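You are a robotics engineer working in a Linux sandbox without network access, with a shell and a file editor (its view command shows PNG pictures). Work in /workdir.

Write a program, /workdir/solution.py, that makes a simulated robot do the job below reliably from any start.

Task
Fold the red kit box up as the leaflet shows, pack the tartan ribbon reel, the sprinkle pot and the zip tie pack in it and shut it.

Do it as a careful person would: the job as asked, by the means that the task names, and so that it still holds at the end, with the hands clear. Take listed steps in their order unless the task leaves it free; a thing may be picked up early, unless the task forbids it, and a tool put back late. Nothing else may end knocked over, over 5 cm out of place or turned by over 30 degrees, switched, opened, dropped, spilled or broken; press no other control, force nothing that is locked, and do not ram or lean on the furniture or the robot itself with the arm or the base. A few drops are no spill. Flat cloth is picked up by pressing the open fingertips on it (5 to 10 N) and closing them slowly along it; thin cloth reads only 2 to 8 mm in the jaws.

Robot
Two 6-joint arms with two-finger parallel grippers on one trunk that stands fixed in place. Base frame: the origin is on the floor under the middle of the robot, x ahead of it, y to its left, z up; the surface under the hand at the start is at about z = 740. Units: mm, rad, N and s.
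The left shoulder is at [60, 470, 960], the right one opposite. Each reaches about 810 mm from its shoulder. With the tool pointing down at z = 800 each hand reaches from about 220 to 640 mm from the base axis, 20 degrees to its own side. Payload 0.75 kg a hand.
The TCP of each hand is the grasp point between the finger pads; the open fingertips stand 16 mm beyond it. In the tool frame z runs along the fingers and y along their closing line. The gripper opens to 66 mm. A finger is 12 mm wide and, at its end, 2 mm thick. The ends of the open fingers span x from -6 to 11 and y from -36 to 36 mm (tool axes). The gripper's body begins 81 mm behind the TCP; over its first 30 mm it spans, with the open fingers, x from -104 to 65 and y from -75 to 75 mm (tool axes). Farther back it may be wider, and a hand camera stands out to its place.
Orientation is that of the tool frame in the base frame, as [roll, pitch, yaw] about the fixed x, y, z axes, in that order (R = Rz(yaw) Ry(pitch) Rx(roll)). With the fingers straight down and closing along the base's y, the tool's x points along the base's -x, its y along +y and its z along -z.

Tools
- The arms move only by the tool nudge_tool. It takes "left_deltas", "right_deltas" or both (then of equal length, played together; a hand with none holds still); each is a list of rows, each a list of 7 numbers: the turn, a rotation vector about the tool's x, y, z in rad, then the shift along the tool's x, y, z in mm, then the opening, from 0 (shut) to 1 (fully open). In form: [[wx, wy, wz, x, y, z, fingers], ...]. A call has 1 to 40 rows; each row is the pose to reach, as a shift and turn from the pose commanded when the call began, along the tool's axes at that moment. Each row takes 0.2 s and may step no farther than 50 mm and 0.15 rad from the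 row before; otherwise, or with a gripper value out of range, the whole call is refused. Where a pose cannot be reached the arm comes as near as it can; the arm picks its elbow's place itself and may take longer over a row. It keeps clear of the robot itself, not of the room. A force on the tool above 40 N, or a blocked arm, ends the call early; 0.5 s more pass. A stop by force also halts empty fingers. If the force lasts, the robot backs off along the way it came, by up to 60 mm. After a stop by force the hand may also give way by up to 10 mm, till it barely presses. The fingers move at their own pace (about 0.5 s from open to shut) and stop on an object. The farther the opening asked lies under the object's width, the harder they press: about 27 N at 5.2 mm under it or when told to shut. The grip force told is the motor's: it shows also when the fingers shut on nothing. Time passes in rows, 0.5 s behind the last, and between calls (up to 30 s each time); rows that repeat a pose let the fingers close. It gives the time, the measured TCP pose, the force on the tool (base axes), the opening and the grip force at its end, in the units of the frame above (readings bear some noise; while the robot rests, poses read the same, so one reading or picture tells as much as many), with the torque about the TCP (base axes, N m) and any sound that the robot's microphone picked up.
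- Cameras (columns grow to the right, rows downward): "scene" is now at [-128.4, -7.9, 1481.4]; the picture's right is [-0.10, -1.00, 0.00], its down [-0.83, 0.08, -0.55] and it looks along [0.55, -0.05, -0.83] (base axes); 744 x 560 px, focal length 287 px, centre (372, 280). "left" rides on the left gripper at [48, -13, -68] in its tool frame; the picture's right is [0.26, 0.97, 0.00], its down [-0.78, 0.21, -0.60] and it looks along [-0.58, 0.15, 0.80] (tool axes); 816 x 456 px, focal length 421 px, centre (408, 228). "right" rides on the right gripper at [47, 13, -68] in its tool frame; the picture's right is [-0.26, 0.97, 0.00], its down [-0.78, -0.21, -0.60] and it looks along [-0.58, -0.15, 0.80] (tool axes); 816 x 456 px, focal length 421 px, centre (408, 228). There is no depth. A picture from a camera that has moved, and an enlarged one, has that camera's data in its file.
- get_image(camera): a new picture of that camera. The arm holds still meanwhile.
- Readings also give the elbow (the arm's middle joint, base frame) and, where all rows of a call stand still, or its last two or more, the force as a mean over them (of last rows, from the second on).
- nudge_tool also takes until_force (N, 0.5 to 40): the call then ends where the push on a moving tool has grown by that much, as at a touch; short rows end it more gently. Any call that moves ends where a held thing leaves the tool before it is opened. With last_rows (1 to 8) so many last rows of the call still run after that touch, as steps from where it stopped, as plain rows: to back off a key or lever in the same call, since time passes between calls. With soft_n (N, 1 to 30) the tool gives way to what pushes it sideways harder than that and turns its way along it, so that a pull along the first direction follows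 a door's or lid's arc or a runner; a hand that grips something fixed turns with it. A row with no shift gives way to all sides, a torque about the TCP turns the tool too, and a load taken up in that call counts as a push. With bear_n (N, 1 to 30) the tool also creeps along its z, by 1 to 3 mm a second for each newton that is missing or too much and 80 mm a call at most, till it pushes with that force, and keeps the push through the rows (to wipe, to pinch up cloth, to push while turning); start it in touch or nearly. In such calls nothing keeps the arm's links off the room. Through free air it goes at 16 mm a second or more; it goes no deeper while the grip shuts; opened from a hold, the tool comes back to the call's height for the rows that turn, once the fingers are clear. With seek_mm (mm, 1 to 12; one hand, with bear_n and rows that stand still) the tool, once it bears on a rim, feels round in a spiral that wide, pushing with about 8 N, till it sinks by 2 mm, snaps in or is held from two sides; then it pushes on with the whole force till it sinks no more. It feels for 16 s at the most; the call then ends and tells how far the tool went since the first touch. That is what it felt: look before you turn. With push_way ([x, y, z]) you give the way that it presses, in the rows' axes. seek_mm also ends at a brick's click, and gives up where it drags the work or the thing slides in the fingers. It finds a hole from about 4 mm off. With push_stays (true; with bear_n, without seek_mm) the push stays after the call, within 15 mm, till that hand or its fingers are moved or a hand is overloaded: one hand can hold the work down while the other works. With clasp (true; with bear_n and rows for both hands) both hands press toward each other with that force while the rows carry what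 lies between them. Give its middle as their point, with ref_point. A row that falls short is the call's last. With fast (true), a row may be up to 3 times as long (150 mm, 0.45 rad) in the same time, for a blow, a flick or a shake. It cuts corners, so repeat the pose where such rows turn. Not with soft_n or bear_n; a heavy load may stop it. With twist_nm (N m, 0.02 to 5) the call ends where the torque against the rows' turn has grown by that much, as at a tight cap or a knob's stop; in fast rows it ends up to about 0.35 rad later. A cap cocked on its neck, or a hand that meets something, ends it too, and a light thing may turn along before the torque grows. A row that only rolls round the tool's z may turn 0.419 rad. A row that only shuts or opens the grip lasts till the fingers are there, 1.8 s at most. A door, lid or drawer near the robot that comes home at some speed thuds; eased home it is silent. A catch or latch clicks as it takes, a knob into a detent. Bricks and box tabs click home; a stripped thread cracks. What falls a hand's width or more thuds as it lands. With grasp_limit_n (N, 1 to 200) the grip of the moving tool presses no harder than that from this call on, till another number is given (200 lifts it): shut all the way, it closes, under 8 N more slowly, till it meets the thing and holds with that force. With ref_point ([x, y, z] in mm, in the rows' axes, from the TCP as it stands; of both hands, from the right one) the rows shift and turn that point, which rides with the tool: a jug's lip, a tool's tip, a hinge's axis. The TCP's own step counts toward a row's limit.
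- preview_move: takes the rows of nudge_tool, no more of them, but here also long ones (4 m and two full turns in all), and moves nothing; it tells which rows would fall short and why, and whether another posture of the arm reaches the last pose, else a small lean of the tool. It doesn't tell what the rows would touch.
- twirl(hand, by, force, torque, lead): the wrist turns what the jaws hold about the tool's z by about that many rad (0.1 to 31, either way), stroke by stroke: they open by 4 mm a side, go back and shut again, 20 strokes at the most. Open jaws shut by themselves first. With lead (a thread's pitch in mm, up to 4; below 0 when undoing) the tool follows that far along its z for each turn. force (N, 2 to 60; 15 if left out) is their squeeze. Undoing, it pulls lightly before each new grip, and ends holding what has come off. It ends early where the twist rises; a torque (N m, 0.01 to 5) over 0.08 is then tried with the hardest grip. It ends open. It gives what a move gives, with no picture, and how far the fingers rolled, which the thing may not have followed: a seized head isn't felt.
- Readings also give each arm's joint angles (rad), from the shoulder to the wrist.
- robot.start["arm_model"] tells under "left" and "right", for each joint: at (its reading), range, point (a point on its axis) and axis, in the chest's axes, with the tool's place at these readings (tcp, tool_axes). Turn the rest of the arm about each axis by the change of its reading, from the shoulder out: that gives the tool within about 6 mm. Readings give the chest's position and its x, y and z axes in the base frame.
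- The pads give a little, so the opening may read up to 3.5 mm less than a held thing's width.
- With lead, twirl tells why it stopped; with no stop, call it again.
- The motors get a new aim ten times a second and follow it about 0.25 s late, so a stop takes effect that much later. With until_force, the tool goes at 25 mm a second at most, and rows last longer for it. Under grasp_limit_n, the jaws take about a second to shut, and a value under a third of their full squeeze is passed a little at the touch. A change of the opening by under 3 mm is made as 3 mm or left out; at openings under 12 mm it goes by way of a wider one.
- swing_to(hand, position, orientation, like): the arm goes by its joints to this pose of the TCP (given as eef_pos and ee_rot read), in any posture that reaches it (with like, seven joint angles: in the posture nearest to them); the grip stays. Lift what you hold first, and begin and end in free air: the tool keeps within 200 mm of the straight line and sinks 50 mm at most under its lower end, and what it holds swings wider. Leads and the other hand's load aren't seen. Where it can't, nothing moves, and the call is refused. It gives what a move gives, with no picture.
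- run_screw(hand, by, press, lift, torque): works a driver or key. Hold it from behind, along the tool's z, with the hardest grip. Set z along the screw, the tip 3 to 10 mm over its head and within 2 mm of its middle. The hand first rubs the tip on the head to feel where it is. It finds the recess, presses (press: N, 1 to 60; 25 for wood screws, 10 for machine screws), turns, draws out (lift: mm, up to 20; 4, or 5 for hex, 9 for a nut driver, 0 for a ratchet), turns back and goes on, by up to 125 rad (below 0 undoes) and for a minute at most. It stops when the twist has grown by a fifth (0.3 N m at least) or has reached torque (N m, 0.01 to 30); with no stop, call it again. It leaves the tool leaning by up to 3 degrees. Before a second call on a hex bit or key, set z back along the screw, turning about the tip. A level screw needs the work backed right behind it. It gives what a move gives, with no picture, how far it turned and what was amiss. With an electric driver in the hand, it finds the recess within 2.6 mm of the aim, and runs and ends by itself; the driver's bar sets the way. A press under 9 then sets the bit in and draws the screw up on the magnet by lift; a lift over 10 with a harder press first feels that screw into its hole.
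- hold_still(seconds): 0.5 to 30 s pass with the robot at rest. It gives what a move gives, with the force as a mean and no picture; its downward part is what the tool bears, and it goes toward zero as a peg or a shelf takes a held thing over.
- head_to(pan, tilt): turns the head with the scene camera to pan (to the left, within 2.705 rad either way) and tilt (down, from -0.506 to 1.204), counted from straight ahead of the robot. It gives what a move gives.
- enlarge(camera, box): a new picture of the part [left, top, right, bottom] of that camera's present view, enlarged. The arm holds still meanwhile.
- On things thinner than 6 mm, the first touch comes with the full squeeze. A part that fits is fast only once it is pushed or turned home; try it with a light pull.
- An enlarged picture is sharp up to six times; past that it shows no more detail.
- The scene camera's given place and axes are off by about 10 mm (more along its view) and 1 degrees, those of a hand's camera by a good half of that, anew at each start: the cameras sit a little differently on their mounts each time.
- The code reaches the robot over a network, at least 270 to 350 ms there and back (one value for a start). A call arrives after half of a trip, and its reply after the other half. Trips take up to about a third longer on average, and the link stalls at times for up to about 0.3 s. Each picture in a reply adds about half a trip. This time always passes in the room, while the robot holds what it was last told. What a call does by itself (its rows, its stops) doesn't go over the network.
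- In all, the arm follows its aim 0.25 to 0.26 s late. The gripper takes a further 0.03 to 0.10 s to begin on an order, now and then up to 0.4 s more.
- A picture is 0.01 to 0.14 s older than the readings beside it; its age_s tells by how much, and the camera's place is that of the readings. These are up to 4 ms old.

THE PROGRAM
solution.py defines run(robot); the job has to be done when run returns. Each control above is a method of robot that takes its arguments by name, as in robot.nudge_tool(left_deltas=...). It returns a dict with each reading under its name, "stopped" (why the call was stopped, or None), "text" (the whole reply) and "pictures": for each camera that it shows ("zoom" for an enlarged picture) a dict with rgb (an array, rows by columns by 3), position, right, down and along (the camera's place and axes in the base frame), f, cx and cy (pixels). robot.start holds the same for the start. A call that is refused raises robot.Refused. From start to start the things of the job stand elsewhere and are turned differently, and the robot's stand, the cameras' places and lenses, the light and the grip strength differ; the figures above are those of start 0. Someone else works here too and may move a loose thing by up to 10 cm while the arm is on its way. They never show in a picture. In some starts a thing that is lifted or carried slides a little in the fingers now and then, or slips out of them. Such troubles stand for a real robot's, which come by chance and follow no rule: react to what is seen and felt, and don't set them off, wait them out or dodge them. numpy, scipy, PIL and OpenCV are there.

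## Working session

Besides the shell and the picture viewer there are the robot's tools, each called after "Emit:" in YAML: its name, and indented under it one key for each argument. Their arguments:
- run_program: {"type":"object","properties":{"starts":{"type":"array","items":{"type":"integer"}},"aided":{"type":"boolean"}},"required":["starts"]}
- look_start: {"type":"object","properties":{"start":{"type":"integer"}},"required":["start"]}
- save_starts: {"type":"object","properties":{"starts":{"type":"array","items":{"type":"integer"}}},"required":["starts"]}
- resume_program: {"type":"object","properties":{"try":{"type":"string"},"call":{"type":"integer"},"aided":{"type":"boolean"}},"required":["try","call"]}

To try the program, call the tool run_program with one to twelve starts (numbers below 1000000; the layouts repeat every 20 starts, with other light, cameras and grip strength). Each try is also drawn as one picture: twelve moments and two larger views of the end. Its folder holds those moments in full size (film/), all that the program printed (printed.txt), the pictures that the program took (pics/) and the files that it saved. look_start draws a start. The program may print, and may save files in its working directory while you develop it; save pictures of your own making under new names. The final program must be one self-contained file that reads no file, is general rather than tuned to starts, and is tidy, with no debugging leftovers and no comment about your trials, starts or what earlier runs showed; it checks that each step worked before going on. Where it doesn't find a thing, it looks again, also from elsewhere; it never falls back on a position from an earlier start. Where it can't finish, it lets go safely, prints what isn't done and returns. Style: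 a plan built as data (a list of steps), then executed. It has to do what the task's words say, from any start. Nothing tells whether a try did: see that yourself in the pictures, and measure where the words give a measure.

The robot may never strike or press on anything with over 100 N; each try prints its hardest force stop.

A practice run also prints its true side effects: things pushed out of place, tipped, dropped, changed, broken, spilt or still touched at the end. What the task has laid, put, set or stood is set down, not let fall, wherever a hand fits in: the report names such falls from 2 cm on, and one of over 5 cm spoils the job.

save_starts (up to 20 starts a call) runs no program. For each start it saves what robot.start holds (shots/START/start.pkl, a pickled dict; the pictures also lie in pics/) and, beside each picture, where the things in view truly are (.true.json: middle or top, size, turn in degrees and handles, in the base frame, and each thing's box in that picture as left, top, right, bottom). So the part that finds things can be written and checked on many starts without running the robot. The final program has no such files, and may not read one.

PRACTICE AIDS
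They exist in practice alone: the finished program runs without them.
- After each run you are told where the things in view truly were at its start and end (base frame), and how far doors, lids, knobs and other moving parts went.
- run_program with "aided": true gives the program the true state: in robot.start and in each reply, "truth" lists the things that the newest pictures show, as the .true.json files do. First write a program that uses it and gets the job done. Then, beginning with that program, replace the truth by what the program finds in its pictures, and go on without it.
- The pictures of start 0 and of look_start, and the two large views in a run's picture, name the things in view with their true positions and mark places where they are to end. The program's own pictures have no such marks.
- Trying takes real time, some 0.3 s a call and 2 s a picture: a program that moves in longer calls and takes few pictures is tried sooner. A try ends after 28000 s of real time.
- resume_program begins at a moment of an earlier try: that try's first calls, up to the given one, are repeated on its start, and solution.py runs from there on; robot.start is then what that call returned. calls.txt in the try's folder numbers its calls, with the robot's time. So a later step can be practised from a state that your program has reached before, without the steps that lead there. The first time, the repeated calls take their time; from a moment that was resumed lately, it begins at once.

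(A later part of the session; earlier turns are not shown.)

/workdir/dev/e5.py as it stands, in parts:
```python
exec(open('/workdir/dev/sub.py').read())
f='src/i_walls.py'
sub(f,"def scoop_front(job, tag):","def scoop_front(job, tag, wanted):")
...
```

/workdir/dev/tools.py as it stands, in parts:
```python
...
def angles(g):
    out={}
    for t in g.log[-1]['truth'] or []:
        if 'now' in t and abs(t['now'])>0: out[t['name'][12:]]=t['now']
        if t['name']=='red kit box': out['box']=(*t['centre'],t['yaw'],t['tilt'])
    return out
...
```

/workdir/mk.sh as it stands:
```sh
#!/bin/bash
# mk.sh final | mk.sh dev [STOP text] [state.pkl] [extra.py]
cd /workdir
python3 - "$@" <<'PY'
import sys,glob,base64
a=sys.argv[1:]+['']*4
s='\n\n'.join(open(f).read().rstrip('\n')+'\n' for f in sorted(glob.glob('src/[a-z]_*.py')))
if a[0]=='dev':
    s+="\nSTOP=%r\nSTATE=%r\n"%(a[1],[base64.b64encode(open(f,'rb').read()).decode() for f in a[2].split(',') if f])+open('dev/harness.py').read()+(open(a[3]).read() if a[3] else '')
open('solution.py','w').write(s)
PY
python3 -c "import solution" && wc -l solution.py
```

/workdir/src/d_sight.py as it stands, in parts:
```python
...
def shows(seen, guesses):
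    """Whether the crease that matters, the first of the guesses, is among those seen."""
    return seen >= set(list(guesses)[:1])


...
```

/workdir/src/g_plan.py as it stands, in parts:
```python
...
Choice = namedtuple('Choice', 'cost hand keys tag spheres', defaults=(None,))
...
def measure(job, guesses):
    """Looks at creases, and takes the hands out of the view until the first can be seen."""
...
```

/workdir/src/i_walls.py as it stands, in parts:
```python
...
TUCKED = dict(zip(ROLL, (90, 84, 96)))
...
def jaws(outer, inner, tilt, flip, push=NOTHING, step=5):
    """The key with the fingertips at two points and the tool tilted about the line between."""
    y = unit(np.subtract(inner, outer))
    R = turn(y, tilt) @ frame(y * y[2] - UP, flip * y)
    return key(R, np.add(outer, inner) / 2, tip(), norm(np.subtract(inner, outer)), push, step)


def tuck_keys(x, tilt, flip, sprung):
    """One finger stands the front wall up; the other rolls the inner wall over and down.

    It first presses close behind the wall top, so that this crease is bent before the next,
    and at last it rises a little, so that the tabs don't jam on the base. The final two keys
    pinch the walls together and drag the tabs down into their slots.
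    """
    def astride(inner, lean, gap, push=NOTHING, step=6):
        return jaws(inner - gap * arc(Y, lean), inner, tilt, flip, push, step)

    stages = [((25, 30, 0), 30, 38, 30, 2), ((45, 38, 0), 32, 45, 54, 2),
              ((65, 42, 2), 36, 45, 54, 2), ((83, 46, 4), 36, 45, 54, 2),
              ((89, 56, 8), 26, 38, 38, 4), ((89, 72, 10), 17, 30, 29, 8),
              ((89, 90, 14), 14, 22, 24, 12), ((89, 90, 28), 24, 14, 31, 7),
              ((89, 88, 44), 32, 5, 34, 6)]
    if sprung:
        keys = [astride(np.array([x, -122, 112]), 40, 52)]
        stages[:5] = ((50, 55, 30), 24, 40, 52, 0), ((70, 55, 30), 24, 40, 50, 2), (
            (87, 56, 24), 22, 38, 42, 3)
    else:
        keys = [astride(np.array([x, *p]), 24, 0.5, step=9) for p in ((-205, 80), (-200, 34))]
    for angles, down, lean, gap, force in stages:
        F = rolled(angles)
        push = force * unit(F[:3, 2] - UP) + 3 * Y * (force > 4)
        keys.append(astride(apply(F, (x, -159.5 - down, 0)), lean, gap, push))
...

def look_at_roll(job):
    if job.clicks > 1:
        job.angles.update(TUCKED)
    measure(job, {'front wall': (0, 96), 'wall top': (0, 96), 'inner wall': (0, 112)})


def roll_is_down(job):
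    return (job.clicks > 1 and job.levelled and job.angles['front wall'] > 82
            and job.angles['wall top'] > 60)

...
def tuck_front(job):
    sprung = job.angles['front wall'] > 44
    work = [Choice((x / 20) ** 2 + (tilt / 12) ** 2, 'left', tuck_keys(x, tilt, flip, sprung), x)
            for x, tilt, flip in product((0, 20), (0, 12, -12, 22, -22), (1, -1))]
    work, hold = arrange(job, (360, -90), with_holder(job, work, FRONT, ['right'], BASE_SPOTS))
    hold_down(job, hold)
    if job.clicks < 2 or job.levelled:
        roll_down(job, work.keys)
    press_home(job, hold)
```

```bash
cd /workdir; python3 - <<'E'
s=open('src/i_walls.py').read()
def sub(a,b):
    global s
    assert s.count(a)==1,a
    s=s.replace(a,b)
sub('''def look_at_roll(job):
    if job.clicks > 1:
        job.angles.update(TUCKED)
    measure(job, {'front wall': (0, 96), 'wall top': (0, 96), 'inner wall': (0, 112)})
''','''def look_at_roll(job):
    """The front wall stands only while the inner wall is down, however little of that shows."""
    guesses = {'front wall': (0, 96), 'wall top': (0, 96), 'inner wall': (0, 112)}
    if job.clicks < 2:
        measure(job, guesses)
    if job.clicks > 1 or job.angles['front wall'] > 80:
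        job.angles.update(TUCKED)
        measure(job, guesses)
''')
sub('def tuck_keys(x, tilt, flip, sprung):','def tuck_keys(x, tilt, flip, now):')
sub('''    pinch the walls together and drag the tabs down into their slots.
''','''    pinch the walls together and drag the tabs down into their slots. now is the front wall's
    angle: it may stand already, or have sprung half way back.
''')
sub('''    if sprung:
        keys = [astride(''','''    if now > 80:
        keys, stages = [jaws((x, -115, 84), (x, -60, 82), tilt, flip)], []
    elif now > 44:
        keys = [astride(''')
sub('''    sprung = job.angles['front wall'] > 44
    work = [Choice((x / 20) ** 2 + (tilt / 12) ** 2, 'left', tuck_keys(x, tilt, flip, sprung), x)
''','''    now = job.angles['front wall']
    work = [Choice((x / 20) ** 2 + (tilt / 12) ** 2, 'left', tuck_keys(x, tilt, flip, now), x)
''')
open('src/i_walls.py','w').write(s)
E
awk 'length>100{print FILENAME": "FNR": "length}' src/*.py
cat > dev/x_roll.py <<'E'
def EXTRA(job): look_at_roll(job)
E
./mk.sh dev "raise the back" runs/161_start148/state_269.pkl dev/x_roll.py
```

```text
2588 solution.py
```

Emit:
resume_program:
  try: "161_start148"
  call: 269
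  aided: true

```text
start 148: the program ran to its end; ended at 849 s after 53 calls; force stops 1, the hardest at 40 N; side effects: kit box is still touched; picture: runs/162_start148/film.png
truly, at the start (base frame, mm): red kit box middle [327.0, -245.0, 741.0], turned -177.0 degrees; tartan ribbon reel middle [508.0, 108.0, 756.0], turned 100.0 degrees; red kit box inside top [328.0, -247.0, 743.0], turned -177.0 degrees; sprinkle pot middle [424.0, 93.0, 757.0], turned 100.0 degrees; zip tie pack middle [340.0, 78.0, 754.0], turned 100.0 degrees; red kit box left side middle [449.0, -238.0, 741.0], turned to 0.0 degrees (shut 90.0, open 0.0); trims tray middle [419.0, 92.0, 746.0], turned 100.0 degrees; red kit box back wall middle [334.0, -372.0, 741.0], turned to -0.0 degrees (shut 90.0, open 0.0); red kit box front wall middle [321.0, -118.0, 741.0], turned to -0.0 degrees (shut 90.0, open 0.0); red kit box right side middle [205.0, -252.0, 741.0], turned to 0.0 degrees (shut 90.0, open 0.0); red kit box inner wall middle [317.0, -61.0, 741.0], turned to 0.0 degrees (shut 90.0, open 0.0); red kit box wall top middle [319.0, -89.0, 741.0], turned to -0.0 degrees (shut 90.0, open 0.0); red kit box left back ear middle [456.0, -365.0, 741.0], turned to 0.0 degrees (shut 90.0, open 0.0); red kit box left front ear middle [442.0, -111.0, 741.0], turned to -0.0 degrees (shut 90.0, open 0.0); red kit box right back ear middle [213.0, -378.0, 741.0], turned to 0.0 degrees (shut 90.0, open 0.0); leaflet middle [652.0, -277.0, 873.0], turned -84.0 degrees
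truly, at the end (base frame, mm): red kit box middle [363.0, -138.0, 741.0], turned -178.0 degrees; tartan ribbon reel middle [510.0, 111.0, 756.0], turned 98.0 degrees; red kit box inside top [363.0, -139.0, 743.0], turned -178.0 degrees; sprinkle pot middle [426.0, 98.0, 757.0], turned 98.0 degrees; zip tie pack middle [342.0, 85.0, 754.0], turned 98.0 degrees; red kit box inner wall middle [360.0, -43.0, 768.0], turned to 95.1 degrees (shut 90.0, open 0.0); red kit box front wall middle [359.0, -36.0, 767.0], turned to 89.5 degrees (shut 90.0, open 0.0); red kit box right front ear middle [292.0, -41.0, 767.0], turned to 89.6 degrees (shut 90.0, open 0.0); red kit box wall top middle [360.0, -39.0, 793.0], turned to 84.0 degrees (shut 90.0, open 0.0); red kit box right side middle [266.0, -141.0, 767.0], turned to 90.0 degrees (shut 90.0, open 0.0); red kit box lid flap middle [374.0, -504.0, 753.0], turned to 1.3 degrees (shut 90.0, open 0.0); red kit box left front ear middle [427.0, -37.0, 767.0], turned to 89.6 degrees (shut 90.0, open 0.0); red kit box left side middle [459.0, -135.0, 767.0], turned to 90.0 degrees (shut 90.0, open 0.0); red kit box right back ear middle [298.0, -238.0, 767.0], turned to 89.9 degrees (shut 90.0, open 0.0); red kit box lid middle [370.0, -387.0, 747.0], turned to 3.1 degrees (shut 90.0, open 0.0); red kit box left back ear middle [434.0, -232.0, 767.0], turned to 93.5 degrees (shut 90.0, open 0.0)
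truly, parts that move: red kit box left side turns from 90 (shut) to 0 (open) degrees: 0 at the start, 0 to 162.7 on the way, 90 at the end; red kit box back wall turns from 90 (shut) to 0 (open) degrees: -0 at the start, -0.1 to 0.2 on the way, 0 at the end; red kit box front wall turns from 90 (shut) to 0 (open) degrees: -0 at the start, -0 to 90.3 on the way, 89.5 at the end; red kit box right side turns from 90 (shut) to 0 (open) degrees: 0 at the start, 0 to 155.7 on the way, 90 at the end; red kit box inner wall turns from 90 (shut) to 0 (open) degrees: 0 at the start, 0 to 109.4 on the way, 95.1 at the end; red kit box wall top turns from 90 (shut) to 0 (open) degrees: -0 at the start, -0.1 to 97.2 on the way, 84 at the end; red kit box left back ear turns from 90 (shut) to 0 (open) degrees: 0 at the start, -78.8 to 157.8 on the way, 93.5 at the end; red kit box left front ear turns from 90 (shut) to 0 (open) degrees: -0 at the start, -78.8 to 141.6 on the way, 89.6 at the end
```

```bash
cd /workdir; cut -c1-200 runs/162_start148/detail.txt | head -60
```

```text
  look 271 316 -138 182.8 err -0.2 -1.5 -0.5 fw=86/90 wt?16/70 iw?0/108
  look 272 316 -139 182.9 err -0.1 -2.4 -0.4 fw=91/90 wt?84/70 iw?96/108
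TUCK THE INNER WALL IN try 0 call 272 t 710
  slide 272 316 -139 182.9 -> 360 -138 180.0 ['l(0,-30)', 'r(-55,230)']
273 nudg t722 | l27 at 1 -28 22 short -1 3 2 push 0 0 0 F 2 -6 4 gap 0 grip 26.0
274 nudg t725 | r13 at -60 232 53 short 0 0 1 push 0 0 0 F -2 -0 4 gap 0 grip 26.0
  look 275 316 -138 182.7 err 0.5 -1.8 -0.7 wt?84/70 iw?96/108
276 nudg t727 | r2 at -60 233 22 short 0 0 1 push 0 0 0 F -4 -1 4 gap 0 grip 26.3
277 nudg t729 | l6 at 1 -26 6 short -1 1 -0 push 0 0 -11 F -1 -0 13 gap 0 grip 25.8 | r6 at -58 233 3 short -1 -0 0 push 0 0 -11 F 0 0 18 gap 0 grip 25.9
278 nudg t731 | l4 at -29 -21 6 short -16 -3 -0 push 0 0 -11 F 14 -14 16 gap 0 grip 25.9 | r4 at -86 238 3 short -6 -1 0 push 0 0 -11 F 14 5 20 gap 0 grip 26.0
  look 279 345 -142 182.4 err -0.3 -2.0 -0.5 wt?84/70 iw?96/108
280 nudg t733 | l2 at -14 -28 5 short -19 -4 -0 push 0 0 -11 F 16 -16 18 gap 0 grip 25.9 | r2 at -66 233 3 short -4 -3 1 push 0 0 -11 F 12 5 19 gap 0 grip 26.1
  look 281 356 -141 181.5 err -0.7 -2.1 -0.5 wt?84/70 iw?96/108
282 nudg t735 | l1 at -5 -28 5 short -21 -7 -0 push 0 0 -11 F 15 -13 19 gap 0 grip 25.2 | r1 at -60 232 3 short -2 -5 0 push 0 0 -11 F -7 2 10 gap 0 grip 26.1
  look 283 358 -141 181.0 err -0.9 -2.3 -0.5 wt?84/70 iw?96/108
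284 nudg t738 | l8 at -3 -28 29 short -0 0 1 push 0 0 0 F -10 18 -6 gap 0 grip 25.7 | r8 at -58 233 30 short -1 -0 -1 push 0 0 0 F 1 1 -7 gap 0 grip 25.8
  plan 284 l 5.2 20 r 0.8 (20,65) cpu 1.7
285 nudg t743 | l19 at 13 -401 206 short -0 0 -1 push 0 0 0 F -7 8 -1 gap 0 grip 25.7
286 nudg t747 | r17 at 17 61 86 short 1 -0 -0 push 0 0 0 F -9 -6 -4 gap 60 grip 0.0
  look 287 361 -141 180.7 err -0.4 -3.3 -0.4 wt?84/70 iw?96/108
288 nudg t750 | r3 at 22 61 25 short -2 -0 -2 push 0 0 0 F -2 -2 4 gap 60 grip 0.0
289 nudg t752 | r7 at 19 62 3 short -1 -1 1 push 0 0 -15 F 6 5 15 gap 60 grip 0.0
  look 290 360 -141 180.8 err -0.4 -3.8 -0.4 wt?84/70 iw?96/108
291 nudg t759 | l29 at 19 -88 83 short 1 1 0 push 0 0 0 F 1 -3 2 gap 55 grip 0.1 | r0 at 19 61 3 short -1 -1 1 push 0 0 -15 F 5 4 18 gap 60 grip 0.1
292 nudg t764 | l20 at 22 -90 6 short -2 3 3 push 0 0 -1 F 7 -17 4 gap 38 grip 0.1 | r0 at 19 61 3 short -1 -1 1 push 0 0 -15 F 4 3 19 gap 60 grip 0.0
293 nudg t766 | l0 at 22 -89 6 short -2 3 3 push 0 0 -1 F 6 -16 4 gap 38 grip 0.0 | r2 at 19 60 3 short -1 -0 1 push 0 0 -7 F 6 4 14 gap 60 grip 0.0
294 nudg t767 | l2 at 20 -91 4 short -0 -1 1 push 0 0 0 F -9 24 -0 gap 26 grip 1.7 | r0 at 18 61 3 short -0 -1 1 push 0 0 -7 F 6 4 12 gap 60 grip 0.0
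295 nudg t771 | l13 at 21 -100 4 short -1 2 -3 push 0 0 -17 F 6 -14 19 gap 8 grip 32.9 | r0 at 18 59 3 short 0 1 1 push 0 0 -7 F -0 -0 9 gap 60 grip 0.1
296 nudg t774 | l10 at 21 -100 4 short -1 2 -3 push 0 0 -10 F 6 -12 18 gap 9 grip 8.2 | r0 at 18 60 3 short 0 1 1 push 0 0 -7 F 0 0 12 gap 60 grip 0.1
297 nudg t776 | l9 at 21 -99 4 short -1 1 -3 push 0 0 -10 F 7 -16 18 gap 8 grip 33.4 | r0 at 18 60 3 short 1 0 1 push 0 0 -7 F -0 1 12 gap 60 grip 0.0
298 nudg t779 | l9 at 21 -100 4 short -1 2 -3 push 0 0 -10 F 5 -12 18 gap 9 grip 7.1 | r0 at 18 60 3 short 1 0 1 push 0 0 -7 F 1 1 11 gap 60 grip 0.0
299 nudg t782 | l9 at 21 -99 4 short -1 1 -3 push 0 0 -10 F 6 -16 18 gap 9 grip 3.9 | r0 at 17 60 3 short 1 0 1 push 0 0 -7 F 1 1 11 gap 60 grip 0.0
   # 300 ['heard: click, click']
300 nudg t786 | l13 at 20 -99 4 short 0 1 -3 push 0 0 -17 F 6 -16 22 gap 8 grip 32.9 | r0 at 17 60 3 short 1 0 1 push 0 0 -7 F 1 2 9 gap 60 grip 0.1
301 nudg t788 | l10 at 20 -98 10 short 0 -0 -0 push 0 0 0 F -4 7 -6 gap 60 grip 0.1 | r0 at 17 60 3 short 1 0 1 push 0 0 -7 F 3 2 12 gap 60 grip 0.0
302 nudg t791 | l6 at 22 -97 75 short -2 -1 1 push 0 0 0 F 1 -2 -6 gap 60 grip 0.1 | r0 at 17 60 3 short 1 0 1 push 0 0 -7 F 3 1 11 gap 60 grip 0.0
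  look 303 362 -140 181.0 err -0.2 -1.5 -0.6 
304 nudg t800 | l40 at 2 -92 84 short -2 0 -10 push 0 0 0 F -12 19 -3 gap 30 grip 0.0 | r0 at 18 61 3 short 1 0 1 push 0 0 -7 F 2 1 11 gap 60 grip 0.0
305 nudg t802 | l3 at -1 -91 76 short 1 -1 -2 push 0 0 0 F -2 3 4 gap 30 grip 0.0 | r0 at 18 61 3 short 1 0 1 push 0 0 -7 F 2 1 11 gap 60 grip 0.1
306 nudg t803 | l3 at -1 -91 57 short 1 -0 -1 push 0 0 0 F -2 3 3 gap 30 grip 0.0 | r0 at 18 61 3 short 1 1 1 push 0 0 -7 F 2 2 10 gap 60 grip 0.2
307 nudg t805 | l6 at -1 -92 56 short 1 0 -1 push 0 0 -15 F -2 3 19 gap 30 grip 0.1 | r0 at 18 61 3 short 2 1 1 push 0 0 -7 F 2 1 11 gap 60 grip 0.0
308 nudg t807 | l6 at -1 -93 79 short 1 2 1 push 0 0 0 F 1 -1 -6 gap 30 grip 0.1 | r0 at 18 61 3 short 1 1 1 push 0 0 -7 F 2 1 12 gap 60 grip 0.0
  look 309 362 -141 181.3 err -0.6 -3.5 -0.3 fw?90/90 wt?84/84 iw?96/95
310 nudg t816 | l26 at 19 -622 243 short 0 0 1 push 0 0 0 F -10 2 0 gap 30 grip 0.2 | r0 at 18 59 3 short 2 1 1 push 0 0 -7 F 0 1 11 gap 60 grip 0.1
  look 311 362 -141 181.3 err -0.7 -3.5 -0.3 fw=89/90 wt?84/84 iw?96/95
LIFT THE LID OFF THE TABLE try 0 call 311 t 816
  plan 311 r 0.4 30 l 3.4 (30,-40) cpu 0.3
312 nudg t819 | r5 at 21 60 29 short -1 -0 -0 push 0 0 0 F 2 0 -7 gap 60 grip 0.0
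313 nudg t825 | r23 at 29 238 207 short 1 0 -2 push 0 0 0 F -3 -1 -4 gap 60 grip 0.1
314 nudg t830 | l19 at 27 -38 57 short 3 3 -2 push 0 0 0 F 8 -15 3 gap 60 grip 0.1
  look 315 362 -140 181.2 err -0.9 -2.3 -0.4 
316 nudg t831 | l2 at 29 -35 27 short 0 1 -3 push 0 0 0 F -3 4 4 gap 60 grip 0.0
317 nudg t834 | l8 at 30 -37 5 short -1 1 -0 push 0 0 -19 F -6 10 24 gap 60 grip 0.1
  look 318 362 -140 181.1 err -0.6 -1.8 -0.4 
319 nudg t837 | l0 at 31 -36 5 short -1 1 -0 push 0 0 -19 F -5 8 25 gap 60 grip 0.1 | r9 at 31 364 34 short -1 1 -1 push 0 0 0 F -2 -1 4 gap 63 grip 0.1
320 nudg t845 | l35 at 31 -36 5 short -1 1 -0 push -0 5 -19 F 1 -6 23 gap 60 grip 0.1 | r35 at 32 324 127 short -2 -0 0 push -0 -8 -4 F 2 9 -3 gap 63 grip 3.8
321 nudg t848 | l8 at 30 -37 5 short -1 2 -0 push 0 0 -19 F -3 4 25 gap 60 grip 0.1 | r8 at 29 368 83 short 1 1 1 push 0 0 0 F 8 -2 2 gap 62 grip 0.0
  look 322 362 -140 181.2 err -0.7 -1.9 -0.5 
STOP 322
END 322 t 848 cpu 8
```

```bash
cd /workdir; ./mk.sh final; diff dev/keep/solution_156.py solution.py; python3 -m pyflakes solution.py 2>/dev/null | head; grep -nE "open\(|pickle|truth|LOG" solution.py | head; cp solution.py dev/keep/solution_163.py; cp -r src dev/keep/src_163
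```

```text
2467 solution.py
1769c1769,1773
<     """An upright finger holds the edge best for cracking; a tilted one gets under it."""
---
>     """An upright finger holds the edge best for cracking; a tilted one gets under it.
> 
>     A less upright one reaches farther but may slide off the edge, so it is the last resort.
>     The lesser tilt is for a hand that stands plumb before the middle of the edge.
>     """
1771,1775c1775,1781
<     for *stance, upright, tilted in product((-20, 0, 20, 53), (0, 12, 24), (1, -1), (4.5, 14),
<                                             (22, 34)):
<         cost = (stance[0] / 60) ** 2 + (stance[1] / 20) ** 2 + upright / 3 + tilted / 24 - 2.4
<         keys = front_crack(*stance, upright, top)[0] + front_scoop(*stance, tilted)
<         work.append(Choice(cost, 'left', keys, (*stance, upright, tilted)))
---
>     uprights = (4.5, 14) if job.attempt > 2 else (4.5,)
>     for x, lean, flip, upright in product((-20, 0, 20, 53), (0, 12, 24), (1, -1), uprights):
>         crack = front_crack(x, lean, flip, upright, top)[0]
>         for tilted in (22, 34) if abs(x) < 35 and not lean and job.attempt % 2 == 0 else (34,):
>             cost = (x / 60) ** 2 + (lean / 20) ** 2 + upright / 3 + tilted / 24 - 2.4
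>             work.append(Choice(cost, 'left', crack + front_scoop(x, lean, flip, tilted),
>                                (x, lean, flip, upright, tilted)))
1794c1800
< def tuck_keys(x, tilt, flip, sprung):
---
> def tuck_keys(x, tilt, flip, now):
1799c1805,1806
<     pinch the walls together and drag the tabs down into their slots.
---
>     pinch the walls together and drag the tabs down into their slots. now is the front wall's
>     angle: it may stand already, or have sprung half way back.
1809c1816,1818
<     if sprung:
---
>     if now > 80:
>         keys, stages = [jaws((x, -115, 84), (x, -60, 82), tilt, flip)], []
>     elif now > 44:
1827c1836,1840
<     if job.clicks > 1:
---
>     """The front wall stands only while the inner wall is down, however little of that shows."""
>     guesses = {'front wall': (0, 96), 'wall top': (0, 96), 'inner wall': (0, 112)}
>     if job.clicks < 2:
>         measure(job, guesses)
>     if job.clicks > 1 or job.angles['front wall'] > 80:
1829c1842
<     measure(job, {'front wall': (0, 96), 'wall top': (0, 96), 'inner wall': (0, 112)})
---
>         measure(job, guesses)
1880,1881c1893,1894
<     sprung = job.angles['front wall'] > 44
<     work = [Choice((x / 20) ** 2 + (tilt / 12) ** 2, 'left', tuck_keys(x, tilt, flip, sprung), x)
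---
>     now = job.angles['front wall']
>     work = [Choice((x / 20) ** 2 + (tilt / 12) ** 2, 'left', tuck_keys(x, tilt, flip, now), x)
```

Emit:
run_program:
  starts: [182,183,184,185,186,187,189,190,193,194,208,219]

```text
start 182: the program ran to its end; ended at 1131 s after 374 calls; force stops 0; side effects: none; picture: runs/163_start182/film.png
truly, at the start (base frame, mm): red kit box middle [318.0, -115.0, 741.0], turned -163.0 degrees; tartan ribbon reel middle [550.0, 256.0, 756.0], turned 93.0 degrees; red kit box inside top [319.0, -117.0, 743.0], turned -163.0 degrees; sprinkle pot middle [465.0, 251.0, 757.0], turned 93.0 degrees; zip tie pack middle [380.0, 246.0, 754.0], turned 93.0 degrees; red kit box left side middle [435.0, -81.0, 741.0], turned to 0.0 degrees (shut 90.0, open 0.0); red kit box front wall middle [282.0, 7.0, 741.0], turned to -0.0 degrees (shut 90.0, open 0.0); red kit box back wall middle [355.0, -237.0, 741.0], turned to -0.0 degrees (shut 90.0, open 0.0); red kit box right side middle [201.0, -150.0, 741.0], turned to 0.0 degrees (shut 90.0, open 0.0); red kit box wall top middle [274.0, 34.0, 741.0], turned to -0.0 degrees (shut 90.0, open 0.0); red kit box left front ear middle [399.0, 41.0, 741.0], turned to -0.0 degrees (shut 90.0, open 0.0); red kit box left back ear middle [471.0, -202.0, 741.0], turned to 0.0 degrees (shut 90.0, open 0.0); red kit box inner wall middle [266.0, 62.0, 741.0], turned to 0.0 degrees (shut 90.0, open 0.0); red kit box right back ear middle [237.0, -272.0, 741.0], turned to 0.0 degrees (shut 90.0, open 0.0); leaflet middle [655.0, -159.0, 873.0], turned -99.0 degrees; red kit box lid middle [389.0, -354.0, 741.0], turned to 0.0 degrees (shut 90.0, open 0.0)
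truly, at the end (base frame, mm): red kit box middle [335.0, -70.0, 741.0], turned -177.0 degrees; tartan ribbon reel middle [366.0, -103.0, 755.0], turned -5.0 degrees; zip tie pack middle [293.0, -73.0, 753.0], turned 93.0 degrees; towel middle [430.0, 433.0, 761.0], its own corners [[564.0, 447.0, 742.0], [491.0, 495.0, 741.0], [295.0, 369.0, 763.0], [421.0, 448.0, 783.0]], 21% lying open; red t-shirt middle [474.0, -703.0, 772.0], its own corners (two of the hem, then the upper outer ends) [[470.0, -624.0, 741.0], [478.0, -696.0, 741.0], [376.0, -752.0, 741.0], [551.0, -648.0, 741.0]], the middle of its top edge [451.0, -787.0, 745.0], 21% lying open; trims tray middle [460.0, 251.0, 746.0], turned 93.0 degrees
truly, parts that move: red kit box left side turns from 90 (shut) to 0 (open) degrees: 0 at the start, 0 to 161.8 on the way, 90.4 at the end; red kit box front wall turns from 90 (shut) to 0 (open) degrees: -0 at the start, -0 to 90.3 on the way, 89.5 at the end; red kit box back wall turns from 90 (shut) to 0 (open) degrees: -0 at the start, -0.2 to 90.5 on the way, 87.6 at the end; red kit box right side turns from 90 (shut) to 0 (open) degrees: 0 at the start, 0 to 160 on the way, 90.3 at the end; red kit box wall top turns from 90 (shut) to 0 (open) degrees: -0 at the start, -0.1 to 97.8 on the way, 89.2 at the end; red kit box left front ear turns from 90 (shut) to 0 (open) degrees: -0 at the start, -77.2 to 122.8 on the way, 89.6 at the end; red kit box left back ear turns from 90 (shut) to 0 (open) degrees: 0 at the start, -76.9 to 133.2 on the way, 89.5 at the end; red kit box inner wall turns from 90 (shut) to 0 (open) degrees: 0 at the start, 0 to 103 on the way, 90.1 at the end

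start 183: the program ran to its end; ended at 1089 s after 392 calls; force stops 0; side effects: none; picture: runs/163_start183/film.png
truly, at the start (base frame, mm): red kit box middle [358.0, -177.0, 741.0], turned 163.0 degrees; tartan ribbon reel middle [312.0, 148.0, 756.0], turned -91.0 degrees; red kit box inside top [358.0, -179.0, 743.0], turned 163.0 degrees; sprinkle pot middle [397.0, 147.0, 757.0], turned -91.0 degrees; zip tie pack middle [482.0, 145.0, 754.0], turned -91.0 degrees; red kit box left side middle [475.0, -214.0, 741.0], turned to 0.0 degrees (shut 90.0, open 0.0); trims tray middle [402.0, 147.0, 746.0], turned -91.0 degrees; red kit box left back ear middle [438.0, -335.0, 741.0], turned to 0.0 degrees (shut 90.0, open 0.0); red kit box back wall middle [321.0, -299.0, 741.0], turned to -0.0 degrees (shut 90.0, open 0.0); red kit box inner wall middle [413.0, -1.0, 741.0], turned to 0.0 degrees (shut 90.0, open 0.0); red kit box right front ear middle [280.0, -20.0, 741.0], turned to -0.0 degrees (shut 90.0, open 0.0); red kit box left front ear middle [513.0, -92.0, 741.0], turned to -0.0 degrees (shut 90.0, open 0.0); red kit box wall top middle [405.0, -28.0, 741.0], turned to -0.0 degrees (shut 90.0, open 0.0); red kit box front wall middle [396.0, -56.0, 741.0], turned to -0.0 degrees (shut 90.0, open 0.0); red kit box right side middle [242.0, -141.0, 741.0], turned to 0.0 degrees (shut 90.0, open 0.0); red kit box left lid wing middle [391.0, -452.0, 741.0], turned to 0.0 degrees (shut 90.0, open 0.0)
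truly, at the end (base frame, mm): red kit box middle [332.0, -70.0, 741.0], turned -177.0 degrees; tartan ribbon reel middle [366.0, -99.0, 755.0], turned -161.0 degrees; sprinkle pot middle [355.0, -34.0, 756.0], turned -137.0 degrees; zip tie pack middle [291.0, -78.0, 753.0], turned -86.0 degrees; towel middle [480.0, 333.0, 761.0], its own corners [[614.0, 347.0, 742.0], [541.0, 395.0, 741.0], [345.0, 269.0, 763.0], [471.0, 348.0, 783.0]], 21% lying open; red t-shirt middle [524.0, -803.0, 772.0], its own corners (two of the hem, then the upper outer ends) [[520.0, -724.0, 741.0], [528.0, -796.0, 741.0], [426.0, -852.0, 741.0], [601.0, -748.0, 741.0]], the middle of its top edge [501.0, -887.0, 745.0], 21% lying open; trims tray middle [402.0, 147.0, 746.0], turned -91.0 degrees
truly, parts that move: red kit box left side turns from 90 (shut) to 0 (open) degrees: 0 at the start, 0 to 162.7 on the way, 91.5 at the end; red kit box left back ear turns from 90 (shut) to 0 (open) degrees: 0 at the start, -78.8 to 138.8 on the way, 89.5 at the end; red kit box back wall turns from 90 (shut) to 0 (open) degrees: -0 at the start, -0 to 90.5 on the way, 87.7 at the end; red kit box inner wall turns from 90 (shut) to 0 (open) degrees: 0 at the start, 0 to 108.2 on the way, 88.7 at the end; red kit box right front ear turns from 90 (shut) to 0 (open) degrees: -0 at the start, -51.8 to 141.5 on the way, 89.6 at the end; red kit box left front ear turns from 90 (shut) to 0 (open) degrees: -0 at the start, -78.8 to 122.7 on the way, 89.6 at the end; red kit box wall top turns from 90 (shut) to 0 (open) degrees: -0 at the start, -0.1 to 97.6 on the way, 90.5 at the end; red kit box front wall turns from 90 (shut) to 0 (open) degrees: -0 at the start, -0 to 90.3 on the way, 89.4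 at the end

start 184: the program ran to its end; ended at 1059 s after 366 calls; force stops 0; side effects: none; picture: runs/163_start184/film.png
truly, at the start (base frame, mm): red kit box middle [290.0, -155.0, 741.0], turned 166.0 degrees; tartan ribbon reel middle [506.0, 190.0, 756.0], turned 96.0 degrees; red kit box inside top [290.0, -156.0, 743.0], turned 166.0 degrees; sprinkle pot middle [422.0, 181.0, 757.0], turned 96.0 degrees; zip tie pack middle [337.0, 171.0, 754.0], turned 96.0 degrees; red kit box left side middle [409.0, -185.0, 741.0], turned to 0.0 degrees (shut 90.0, open 0.0); red kit box left front ear middle [440.0, -61.0, 741.0], turned to -0.0 degrees (shut 90.0, open 0.0); red kit box front wall middle [322.0, -31.0, 741.0], turned to -0.0 degrees (shut 90.0, open 0.0); red kit box wall top middle [329.0, -3.0, 741.0], turned to -0.0 degrees (shut 90.0, open 0.0); leaflet middle [622.0, -226.0, 873.0], turned -83.0 degrees; red kit box left back ear middle [377.0, -308.0, 741.0], turned to 0.0 degrees (shut 90.0, open 0.0); red kit box inner wall middle [336.0, 24.0, 741.0], turned to 0.0 degrees (shut 90.0, open 0.0); red kit box back wall middle [259.0, -278.0, 741.0], turned to -0.0 degrees (shut 90.0, open 0.0); trims tray middle [417.0, 180.0, 746.0], turned 96.0 degrees; red kit box right front ear middle [203.0, -1.0, 741.0], turned to -0.0 degrees (shut 90.0, open 0.0); towel middle [430.0, 383.0, 761.0], its own corners [[564.0, 397.0, 742.0], [491.0, 445.0, 741.0], [295.0, 319.0, 763.0], [421.0, 398.0, 783.0]], 21% lying open
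truly, at the end (base frame, mm): red kit box middle [360.0, -90.0, 741.0], turned -178.0 degrees; tartan ribbon reel middle [390.0, -119.0, 755.0], turned 128.0 degrees; zip tie pack middle [318.0, -94.0, 753.0], turned 93.0 degrees; towel middle [430.0, 383.0, 761.0], its own corners [[564.0, 397.0, 742.0], [491.0, 445.0, 741.0], [295.0, 319.0, 763.0], [421.0, 398.0, 783.0]], 21% lying open; red t-shirt middle [474.0, -753.0, 772.0], its own corners (two of the hem, then the upper outer ends) [[470.0, -674.0, 741.0], [478.0, -746.0, 741.0], [376.0, -802.0, 741.0], [551.0, -698.0, 741.0]], the middle of its top edge [451.0, -837.0, 745.0], 21% lying open; trims tray middle [417.0, 180.0, 746.0], turned 96.0 degrees; red kit box back wall middle [363.0, -192.0, 767.0], turned to 87.6 degrees (shut 90.0, open 0.0); red kit box right back ear middle [296.0, -191.0, 767.0], turned to 89.5 degrees (shut 90.0, open 0.0)
truly, parts that move: red kit box left side turns from 90 (shut) to 0 (open) degrees: 0 at the start, 0 to 162.2 on the way, 91.5 at the end; red kit box left front ear turns from 90 (shut) to 0 (open) degrees: -0 at the start, -78.1 to 103.9 on the way, 89.6 at the end; red kit box front wall turns from 90 (shut) to 0 (open) degrees: -0 at the start, -0 to 90.3 on the way, 89.4 at the end; red kit box wall top turns from 90 (shut) to 0 (open) degrees: -0 at the start, -0.1 to 97.8 on the way, 88.5 at the end; red kit box left back ear turns from 90 (shut) to 0 (open) degrees: 0 at the start, -77.9 to 140.3 on the way, 89.5 at the end; red kit box inner wall turns from 90 (shut) to 0 (open) degrees: 0 at the start, 0 to 103.1 on the way, 90.7 at the end; red kit box back wall turns from 90 (shut) to 0 (open) degrees: -0 at the start, -0.2 to 90.5 on the way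, 87.6 at the end; red kit box right front ear turns from 90 (shut) to 0 (open) degrees: -0 at the start, -45.1 to 147.6 on the way, 89.6 at the end

start 185: the program ran to its end; ended at 1183 s after 414 calls; force stops 0; side effects: none; picture: runs/163_start185/film.png
truly, at the start (base frame, mm): red kit box middle [428.0, -118.0, 741.0], turned -174.0 degrees; tartan ribbon reel middle [328.0, 184.0, 756.0], turned -83.0 degrees; red kit box inside top [429.0, -120.0, 743.0], turned -174.0 degrees; sprinkle pot middle [412.0, 195.0, 757.0], turned -83.0 degrees; zip tie pack middle [497.0, 206.0, 754.0], turned -83.0 degrees; trims tray middle [417.0, 195.0, 746.0], turned -83.0 degrees; red kit box inner wall middle [409.0, 66.0, 741.0], turned to 0.0 degrees (shut 90.0, open 0.0); red kit box wall top middle [412.0, 37.0, 741.0], turned to -0.0 degrees (shut 90.0, open 0.0); red kit box front wall middle [415.0, 9.0, 741.0], turned to -0.0 degrees (shut 90.0, open 0.0); red kit box right front ear middle [294.0, -4.0, 741.0], turned to -0.0 degrees (shut 90.0, open 0.0); red kit box right side middle [307.0, -131.0, 741.0], turned to 0.0 degrees (shut 90.0, open 0.0); towel middle [530.0, 383.0, 761.0], its own corners [[664.0, 397.0, 742.0], [591.0, 445.0, 741.0], [395.0, 319.0, 763.0], [521.0, 398.0, 783.0]], 21% lying open; red kit box left front ear middle [536.0, 22.0, 741.0], turned to -0.0 degrees (shut 90.0, open 0.0); red kit box right back ear middle [320.0, -257.0, 741.0], turned to 0.0 degrees (shut 90.0, open 0.0); red kit box back wall middle [442.0, -245.0, 741.0], turned to -0.0 degrees (shut 90.0, open 0.0); red kit box left side middle [550.0, -105.0, 741.0], turned to 0.0 degrees (shut 90.0, open 0.0)
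truly, at the end (base frame, mm): red kit box middle [332.0, -66.0, 741.0], turned -175.0 degrees; tartan ribbon reel middle [365.0, -93.0, 755.0], turned -157.0 degrees; zip tie pack middle [291.0, -74.0, 753.0], turned -85.0 degrees; towel middle [530.0, 383.0, 761.0], its own corners [[664.0, 397.0, 742.0], [591.0, 445.0, 741.0], [395.0, 319.0, 763.0], [521.0, 398.0, 783.0]], 21% lying open; red t-shirt middle [574.0, -753.0, 772.0], its own corners (two of the hem, then the upper outer ends) [[570.0, -674.0, 741.0], [578.0, -746.0, 741.0], [476.0, -802.0, 741.0], [651.0, -698.0, 741.0]], the middle of its top edge [551.0, -837.0, 745.0], 21% lying open; trims tray middle [417.0, 195.0, 746.0], turned -83.0 degrees
truly, parts that move: red kit box inner wall turns from 90 (shut) to 0 (open) degrees: 0 at the start, -0.3 to 109.2 on the way, 89.1 at the end; red kit box wall top turns from 90 (shut) to 0 (open) degrees: -0 at the start, -0 to 97.4 on the way, 90.1 at the end; red kit box front wall turns from 90 (shut) to 0 (open) degrees: -0 at the start, -0 to 90.3 on the way, 89.4 at the end; red kit box right front ear turns from 90 (shut) to 0 (open) degrees: -0 at the start, -62.1 to 142.6 on the way, 89.6 at the end; red kit box right side turns from 90 (shut) to 0 (open) degrees: 0 at the start, 0 to 157.2 on the way, 90 at the end; red kit box left front ear turns from 90 (shut) to 0 (open) degrees: -0 at the start, -78.3 to 98 on the way, 89.6 at the end; red kit box right back ear turns from 90 (shut) to 0 (open) degrees: 0 at the start, -62.5 to 105.1 on the way, 89.5 at the end; red kit box back wall turns from 90 (shut) to 0 (open) degrees: -0 at the start, -0.1 to 90.5 on the way, 87.7 at the end

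start 186: the program ran to its end; ended at 1028 s after 360 calls; force stops 1, the hardest at 45 N; side effects: none; picture: runs/163_start186/film.png
truly, at the start (base frame, mm): red kit box middle [360.0, -143.0, 741.0], turned 159.0 degrees; tartan ribbon reel middle [325.0, 176.0, 756.0], turned -96.0 degrees; red kit box inside top [359.0, -145.0, 743.0], turned 159.0 degrees; sprinkle pot middle [409.0, 167.0, 757.0], turned -96.0 degrees; zip tie pack middle [494.0, 158.0, 754.0], turned -96.0 degrees; trims tray middle [414.0, 167.0, 746.0], turned -96.0 degrees; red kit box right side middle [246.0, -99.0, 741.0], turned to 0.0 degrees (shut 90.0, open 0.0); red kit box front wall middle [406.0, -24.0, 741.0], turned to -0.0 degrees (shut 90.0, open 0.0); red kit box back wall middle [314.0, -262.0, 741.0], turned to -0.0 degrees (shut 90.0, open 0.0); red kit box right front ear middle [292.0, 20.0, 741.0], turned to -0.0 degrees (shut 90.0, open 0.0); towel middle [430.0, 383.0, 761.0], its own corners [[564.0, 397.0, 742.0], [491.0, 445.0, 741.0], [295.0, 319.0, 763.0], [421.0, 398.0, 783.0]], 21% lying open; red kit box wall top middle [416.0, 3.0, 741.0], turned to -0.0 degrees (shut 90.0, open 0.0); red kit box inner wall middle [426.0, 29.0, 741.0], turned to 0.0 degrees (shut 90.0, open 0.0); red kit box left side middle [474.0, -187.0, 741.0], turned to 0.0 degrees (shut 90.0, open 0.0); red kit box left front ear middle [520.0, -68.0, 741.0], turned to -0.0 degrees (shut 90.0, open 0.0); red kit box left back ear middle [428.0, -305.0, 741.0], turned to 0.0 degrees (shut 90.0, open 0.0)
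truly, at the end (base frame, mm): red kit box middle [358.0, -87.0, 741.0], turned -179.0 degrees; tartan ribbon reel middle [388.0, -120.0, 755.0], turned -49.0 degrees; zip tie pack middle [315.0, -97.0, 753.0], turned -89.0 degrees; towel middle [430.0, 383.0, 761.0], its own corners [[564.0, 397.0, 742.0], [491.0, 445.0, 741.0], [295.0, 319.0, 763.0], [421.0, 398.0, 783.0]], 21% lying open; red t-shirt middle [474.0, -753.0, 772.0], its own corners (two of the hem, then the upper outer ends) [[470.0, -674.0, 741.0], [478.0, -746.0, 741.0], [376.0, -802.0, 741.0], [551.0, -698.0, 741.0]], the middle of its top edge [451.0, -837.0, 745.0], 21% lying open; trims tray middle [414.0, 167.0, 746.0], turned -96.0 degrees; red kit box back wall middle [359.0, -189.0, 767.0], turned to 87.7 degrees (shut 90.0, open 0.0); red kit box right back ear middle [291.0, -186.0, 767.0], turned to 89.5 degrees (shut 90.0, open 0.0)
truly, parts that move: red kit box right side turns from 90 (shut) to 0 (open) degrees: 0 at the start, 0 to 157.9 on the way, 90.4 at the end; red kit box front wall turns from 90 (shut) to 0 (open) degrees: -0 at the start, -0 to 90.1 on the way, 89.4 at the end; red kit box back wall turns from 90 (shut) to 0 (open) degrees: -0 at the start, -0 to 90.5 on the way, 87.7 at the end; red kit box right front ear turns from 90 (shut) to 0 (open) degrees: -0 at the start, -64.2 to 136.3 on the way, 89.6 at the end; red kit box wall top turns from 90 (shut) to 0 (open) degrees: -0 at the start, -0.1 to 98.1 on the way, 89.7 at the end; red kit box inner wall turns from 90 (shut) to 0 (open) degrees: 0 at the start, 0 to 104.2 on the way, 89.5 at the end; red kit box left side turns from 90 (shut) to 0 (open) degrees: 0 at the start, 0 to 162.7 on the way, 91.5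 at the end; red kit box left front ear turns from 90 (shut) to 0 (open) degrees: -0 at the start, -78.8 to 99.1 on the way, 89.6 at the end
Trying to lift the lid off the table: a hand was blocked.

start 187: the program ran to its end; ended at 1203 s after 433 calls; force stops 0; side effects: none; picture: runs/163_start187/film.png
truly, at the start (base frame, mm): red kit box middle [400.0, -136.0, 741.0], turned -180.0 degrees; tartan ribbon reel middle [294.0, 230.0, 756.0], turned -84.0 degrees; red kit box inside top [400.0, -137.0, 743.0], turned -180.0 degrees; sprinkle pot middle [378.0, 239.0, 757.0], turned -84.0 degrees; zip tie pack middle [463.0, 249.0, 754.0], turned -84.0 degrees; towel middle [480.0, 433.0, 761.0], its own corners [[614.0, 447.0, 742.0], [541.0, 495.0, 741.0], [345.0, 369.0, 763.0], [471.0, 448.0, 783.0]], 21% lying open; red kit box front wall middle [400.0, -8.0, 741.0], turned to -0.0 degrees (shut 90.0, open 0.0); red kit box right front ear middle [278.0, -9.0, 741.0], turned to -0.0 degrees (shut 90.0, open 0.0); red kit box wall top middle [399.0, 20.0, 741.0], turned to -0.0 degrees (shut 90.0, open 0.0); red kit box right side middle [278.0, -136.0, 741.0], turned to 0.0 degrees (shut 90.0, open 0.0); red kit box inner wall middle [399.0, 49.0, 741.0], turned to 0.0 degrees (shut 90.0, open 0.0); trims tray middle [383.0, 240.0, 746.0], turned -84.0 degrees; red kit box left front ear middle [522.0, -8.0, 741.0], turned to -0.0 degrees (shut 90.0, open 0.0); red kit box left side middle [522.0, -135.0, 741.0], turned to 0.0 degrees (shut 90.0, open 0.0); red kit box back wall middle [400.0, -263.0, 741.0], turned to -0.0 degrees (shut 90.0, open 0.0); red kit box right back ear middle [278.0, -263.0, 741.0], turned to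 0.0 degrees (shut 90.0, open 0.0)
truly, at the end (base frame, mm): red kit box middle [335.0, -74.0, 741.0], turned -179.0 degrees; tartan ribbon reel middle [367.0, -106.0, 755.0], turned -39.0 degrees; zip tie pack middle [292.0, -82.0, 753.0], turned -89.0 degrees; towel middle [480.0, 433.0, 761.0], its own corners [[614.0, 447.0, 742.0], [541.0, 495.0, 741.0], [345.0, 369.0, 763.0], [471.0, 448.0, 783.0]], 21% lying open; red t-shirt middle [524.0, -703.0, 772.0], its own corners (two of the hem, then the upper outer ends) [[520.0, -624.0, 741.0], [528.0, -696.0, 741.0], [426.0, -752.0, 741.0], [601.0, -648.0, 741.0]], the middle of its top edge [501.0, -787.0, 745.0], 21% lying open; trims tray middle [383.0, 240.0, 746.0], turned -84.0 degrees
truly, parts that move: red kit box front wall turns from 90 (shut) to 0 (open) degrees: -0 at the start, -0 to 90.1 on the way, 89.4 at the end; red kit box right front ear turns from 90 (shut) to 0 (open) degrees: -0 at the start, -51.7 to 149.3 on the way, 89.6 at the end; red kit box wall top turns from 90 (shut) to 0 (open) degrees: -0 at the start, -0 to 92.4 on the way, 89 at the end; red kit box right side turns from 90 (shut) to 0 (open) degrees: 0 at the start, 0 to 154.1 on the way, 89.6 at the end; red kit box inner wall turns from 90 (shut) to 0 (open) degrees: 0 at the start, -0.4 to 105.1 on the way, 90.2 at the end; red kit box left front ear turns from 90 (shut) to 0 (open) degrees: -0 at the start, -78.8 to 144.1 on the way, 89.6 at the end; red kit box left side turns from 90 (shut) to 0 (open) degrees: 0 at the start, 0 to 162.5 on the way, 91.5 at the end; red kit box back wall turns from 90 (shut) to 0 (open) degrees: -0 at the start, -0.1 to 90.5 on the way, 87.7 at the end
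Trying to fold the left front ear: the hands find no postures for it.
Trying to fold the left front ear: the hands find no postures for it.
Trying to fold the left front ear: the hands find no postures for it.

start 189: the program ran to its end; ended at 1083 s after 364 calls; force stops 0; side effects: none; picture: runs/163_start189/film.png
truly, at the start (base frame, mm): red kit box middle [407.0, -102.0, 741.0], turned -148.0 degrees; tartan ribbon reel middle [326.0, 212.0, 756.0], turned -97.0 degrees; red kit box inside top [408.0, -104.0, 743.0], turned -148.0 degrees; sprinkle pot middle [411.0, 201.0, 757.0], turned -97.0 degrees; zip tie pack middle [495.0, 191.0, 754.0], turned -97.0 degrees; red kit box right front ear middle [236.0, -59.0, 741.0], turned to -0.0 degrees (shut 90.0, open 0.0); trims tray middle [415.0, 201.0, 746.0], turned -97.0 degrees; red kit box right side middle [304.0, -167.0, 741.0], turned to 0.0 degrees (shut 90.0, open 0.0); red kit box front wall middle [340.0, 5.0, 741.0], turned to -0.0 degrees (shut 90.0, open 0.0); red kit box wall top middle [324.0, 30.0, 741.0], turned to -0.0 degrees (shut 90.0, open 0.0); red kit box inner wall middle [309.0, 54.0, 741.0], turned to 0.0 degrees (shut 90.0, open 0.0); red kit box left front ear middle [443.0, 70.0, 741.0], turned to -0.0 degrees (shut 90.0, open 0.0); red kit box right back ear middle [372.0, -275.0, 741.0], turned to 0.0 degrees (shut 90.0, open 0.0); towel middle [530.0, 383.0, 761.0], its own corners [[664.0, 397.0, 742.0], [591.0, 445.0, 741.0], [395.0, 319.0, 763.0], [521.0, 398.0, 783.0]], 21% lying open; red kit box back wall middle [475.0, -210.0, 741.0], turned to -0.0 degrees (shut 90.0, open 0.0); red kit box left side middle [511.0, -37.0, 741.0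], turned to 0.0 degrees (shut 90.0, open 0.0)
truly, at the end (base frame, mm): red kit box middle [329.0, -69.0, 741.0], turned -176.0 degrees; tartan ribbon reel middle [361.0, -96.0, 755.0], turned -175.0 degrees; zip tie pack middle [288.0, -76.0, 753.0], turned -86.0 degrees; towel middle [530.0, 383.0, 761.0], its own corners [[664.0, 397.0, 742.0], [591.0, 445.0, 741.0], [395.0, 319.0, 763.0], [521.0, 398.0, 783.0]], 21% lying open; red t-shirt middle [574.0, -753.0, 772.0], its own corners (two of the hem, then the upper outer ends) [[570.0, -674.0, 741.0], [578.0, -746.0, 741.0], [476.0, -802.0, 741.0], [651.0, -698.0, 741.0]], the middle of its top edge [551.0, -837.0, 745.0], 21% lying open; trims tray middle [416.0, 201.0, 746.0], turned -97.0 degrees
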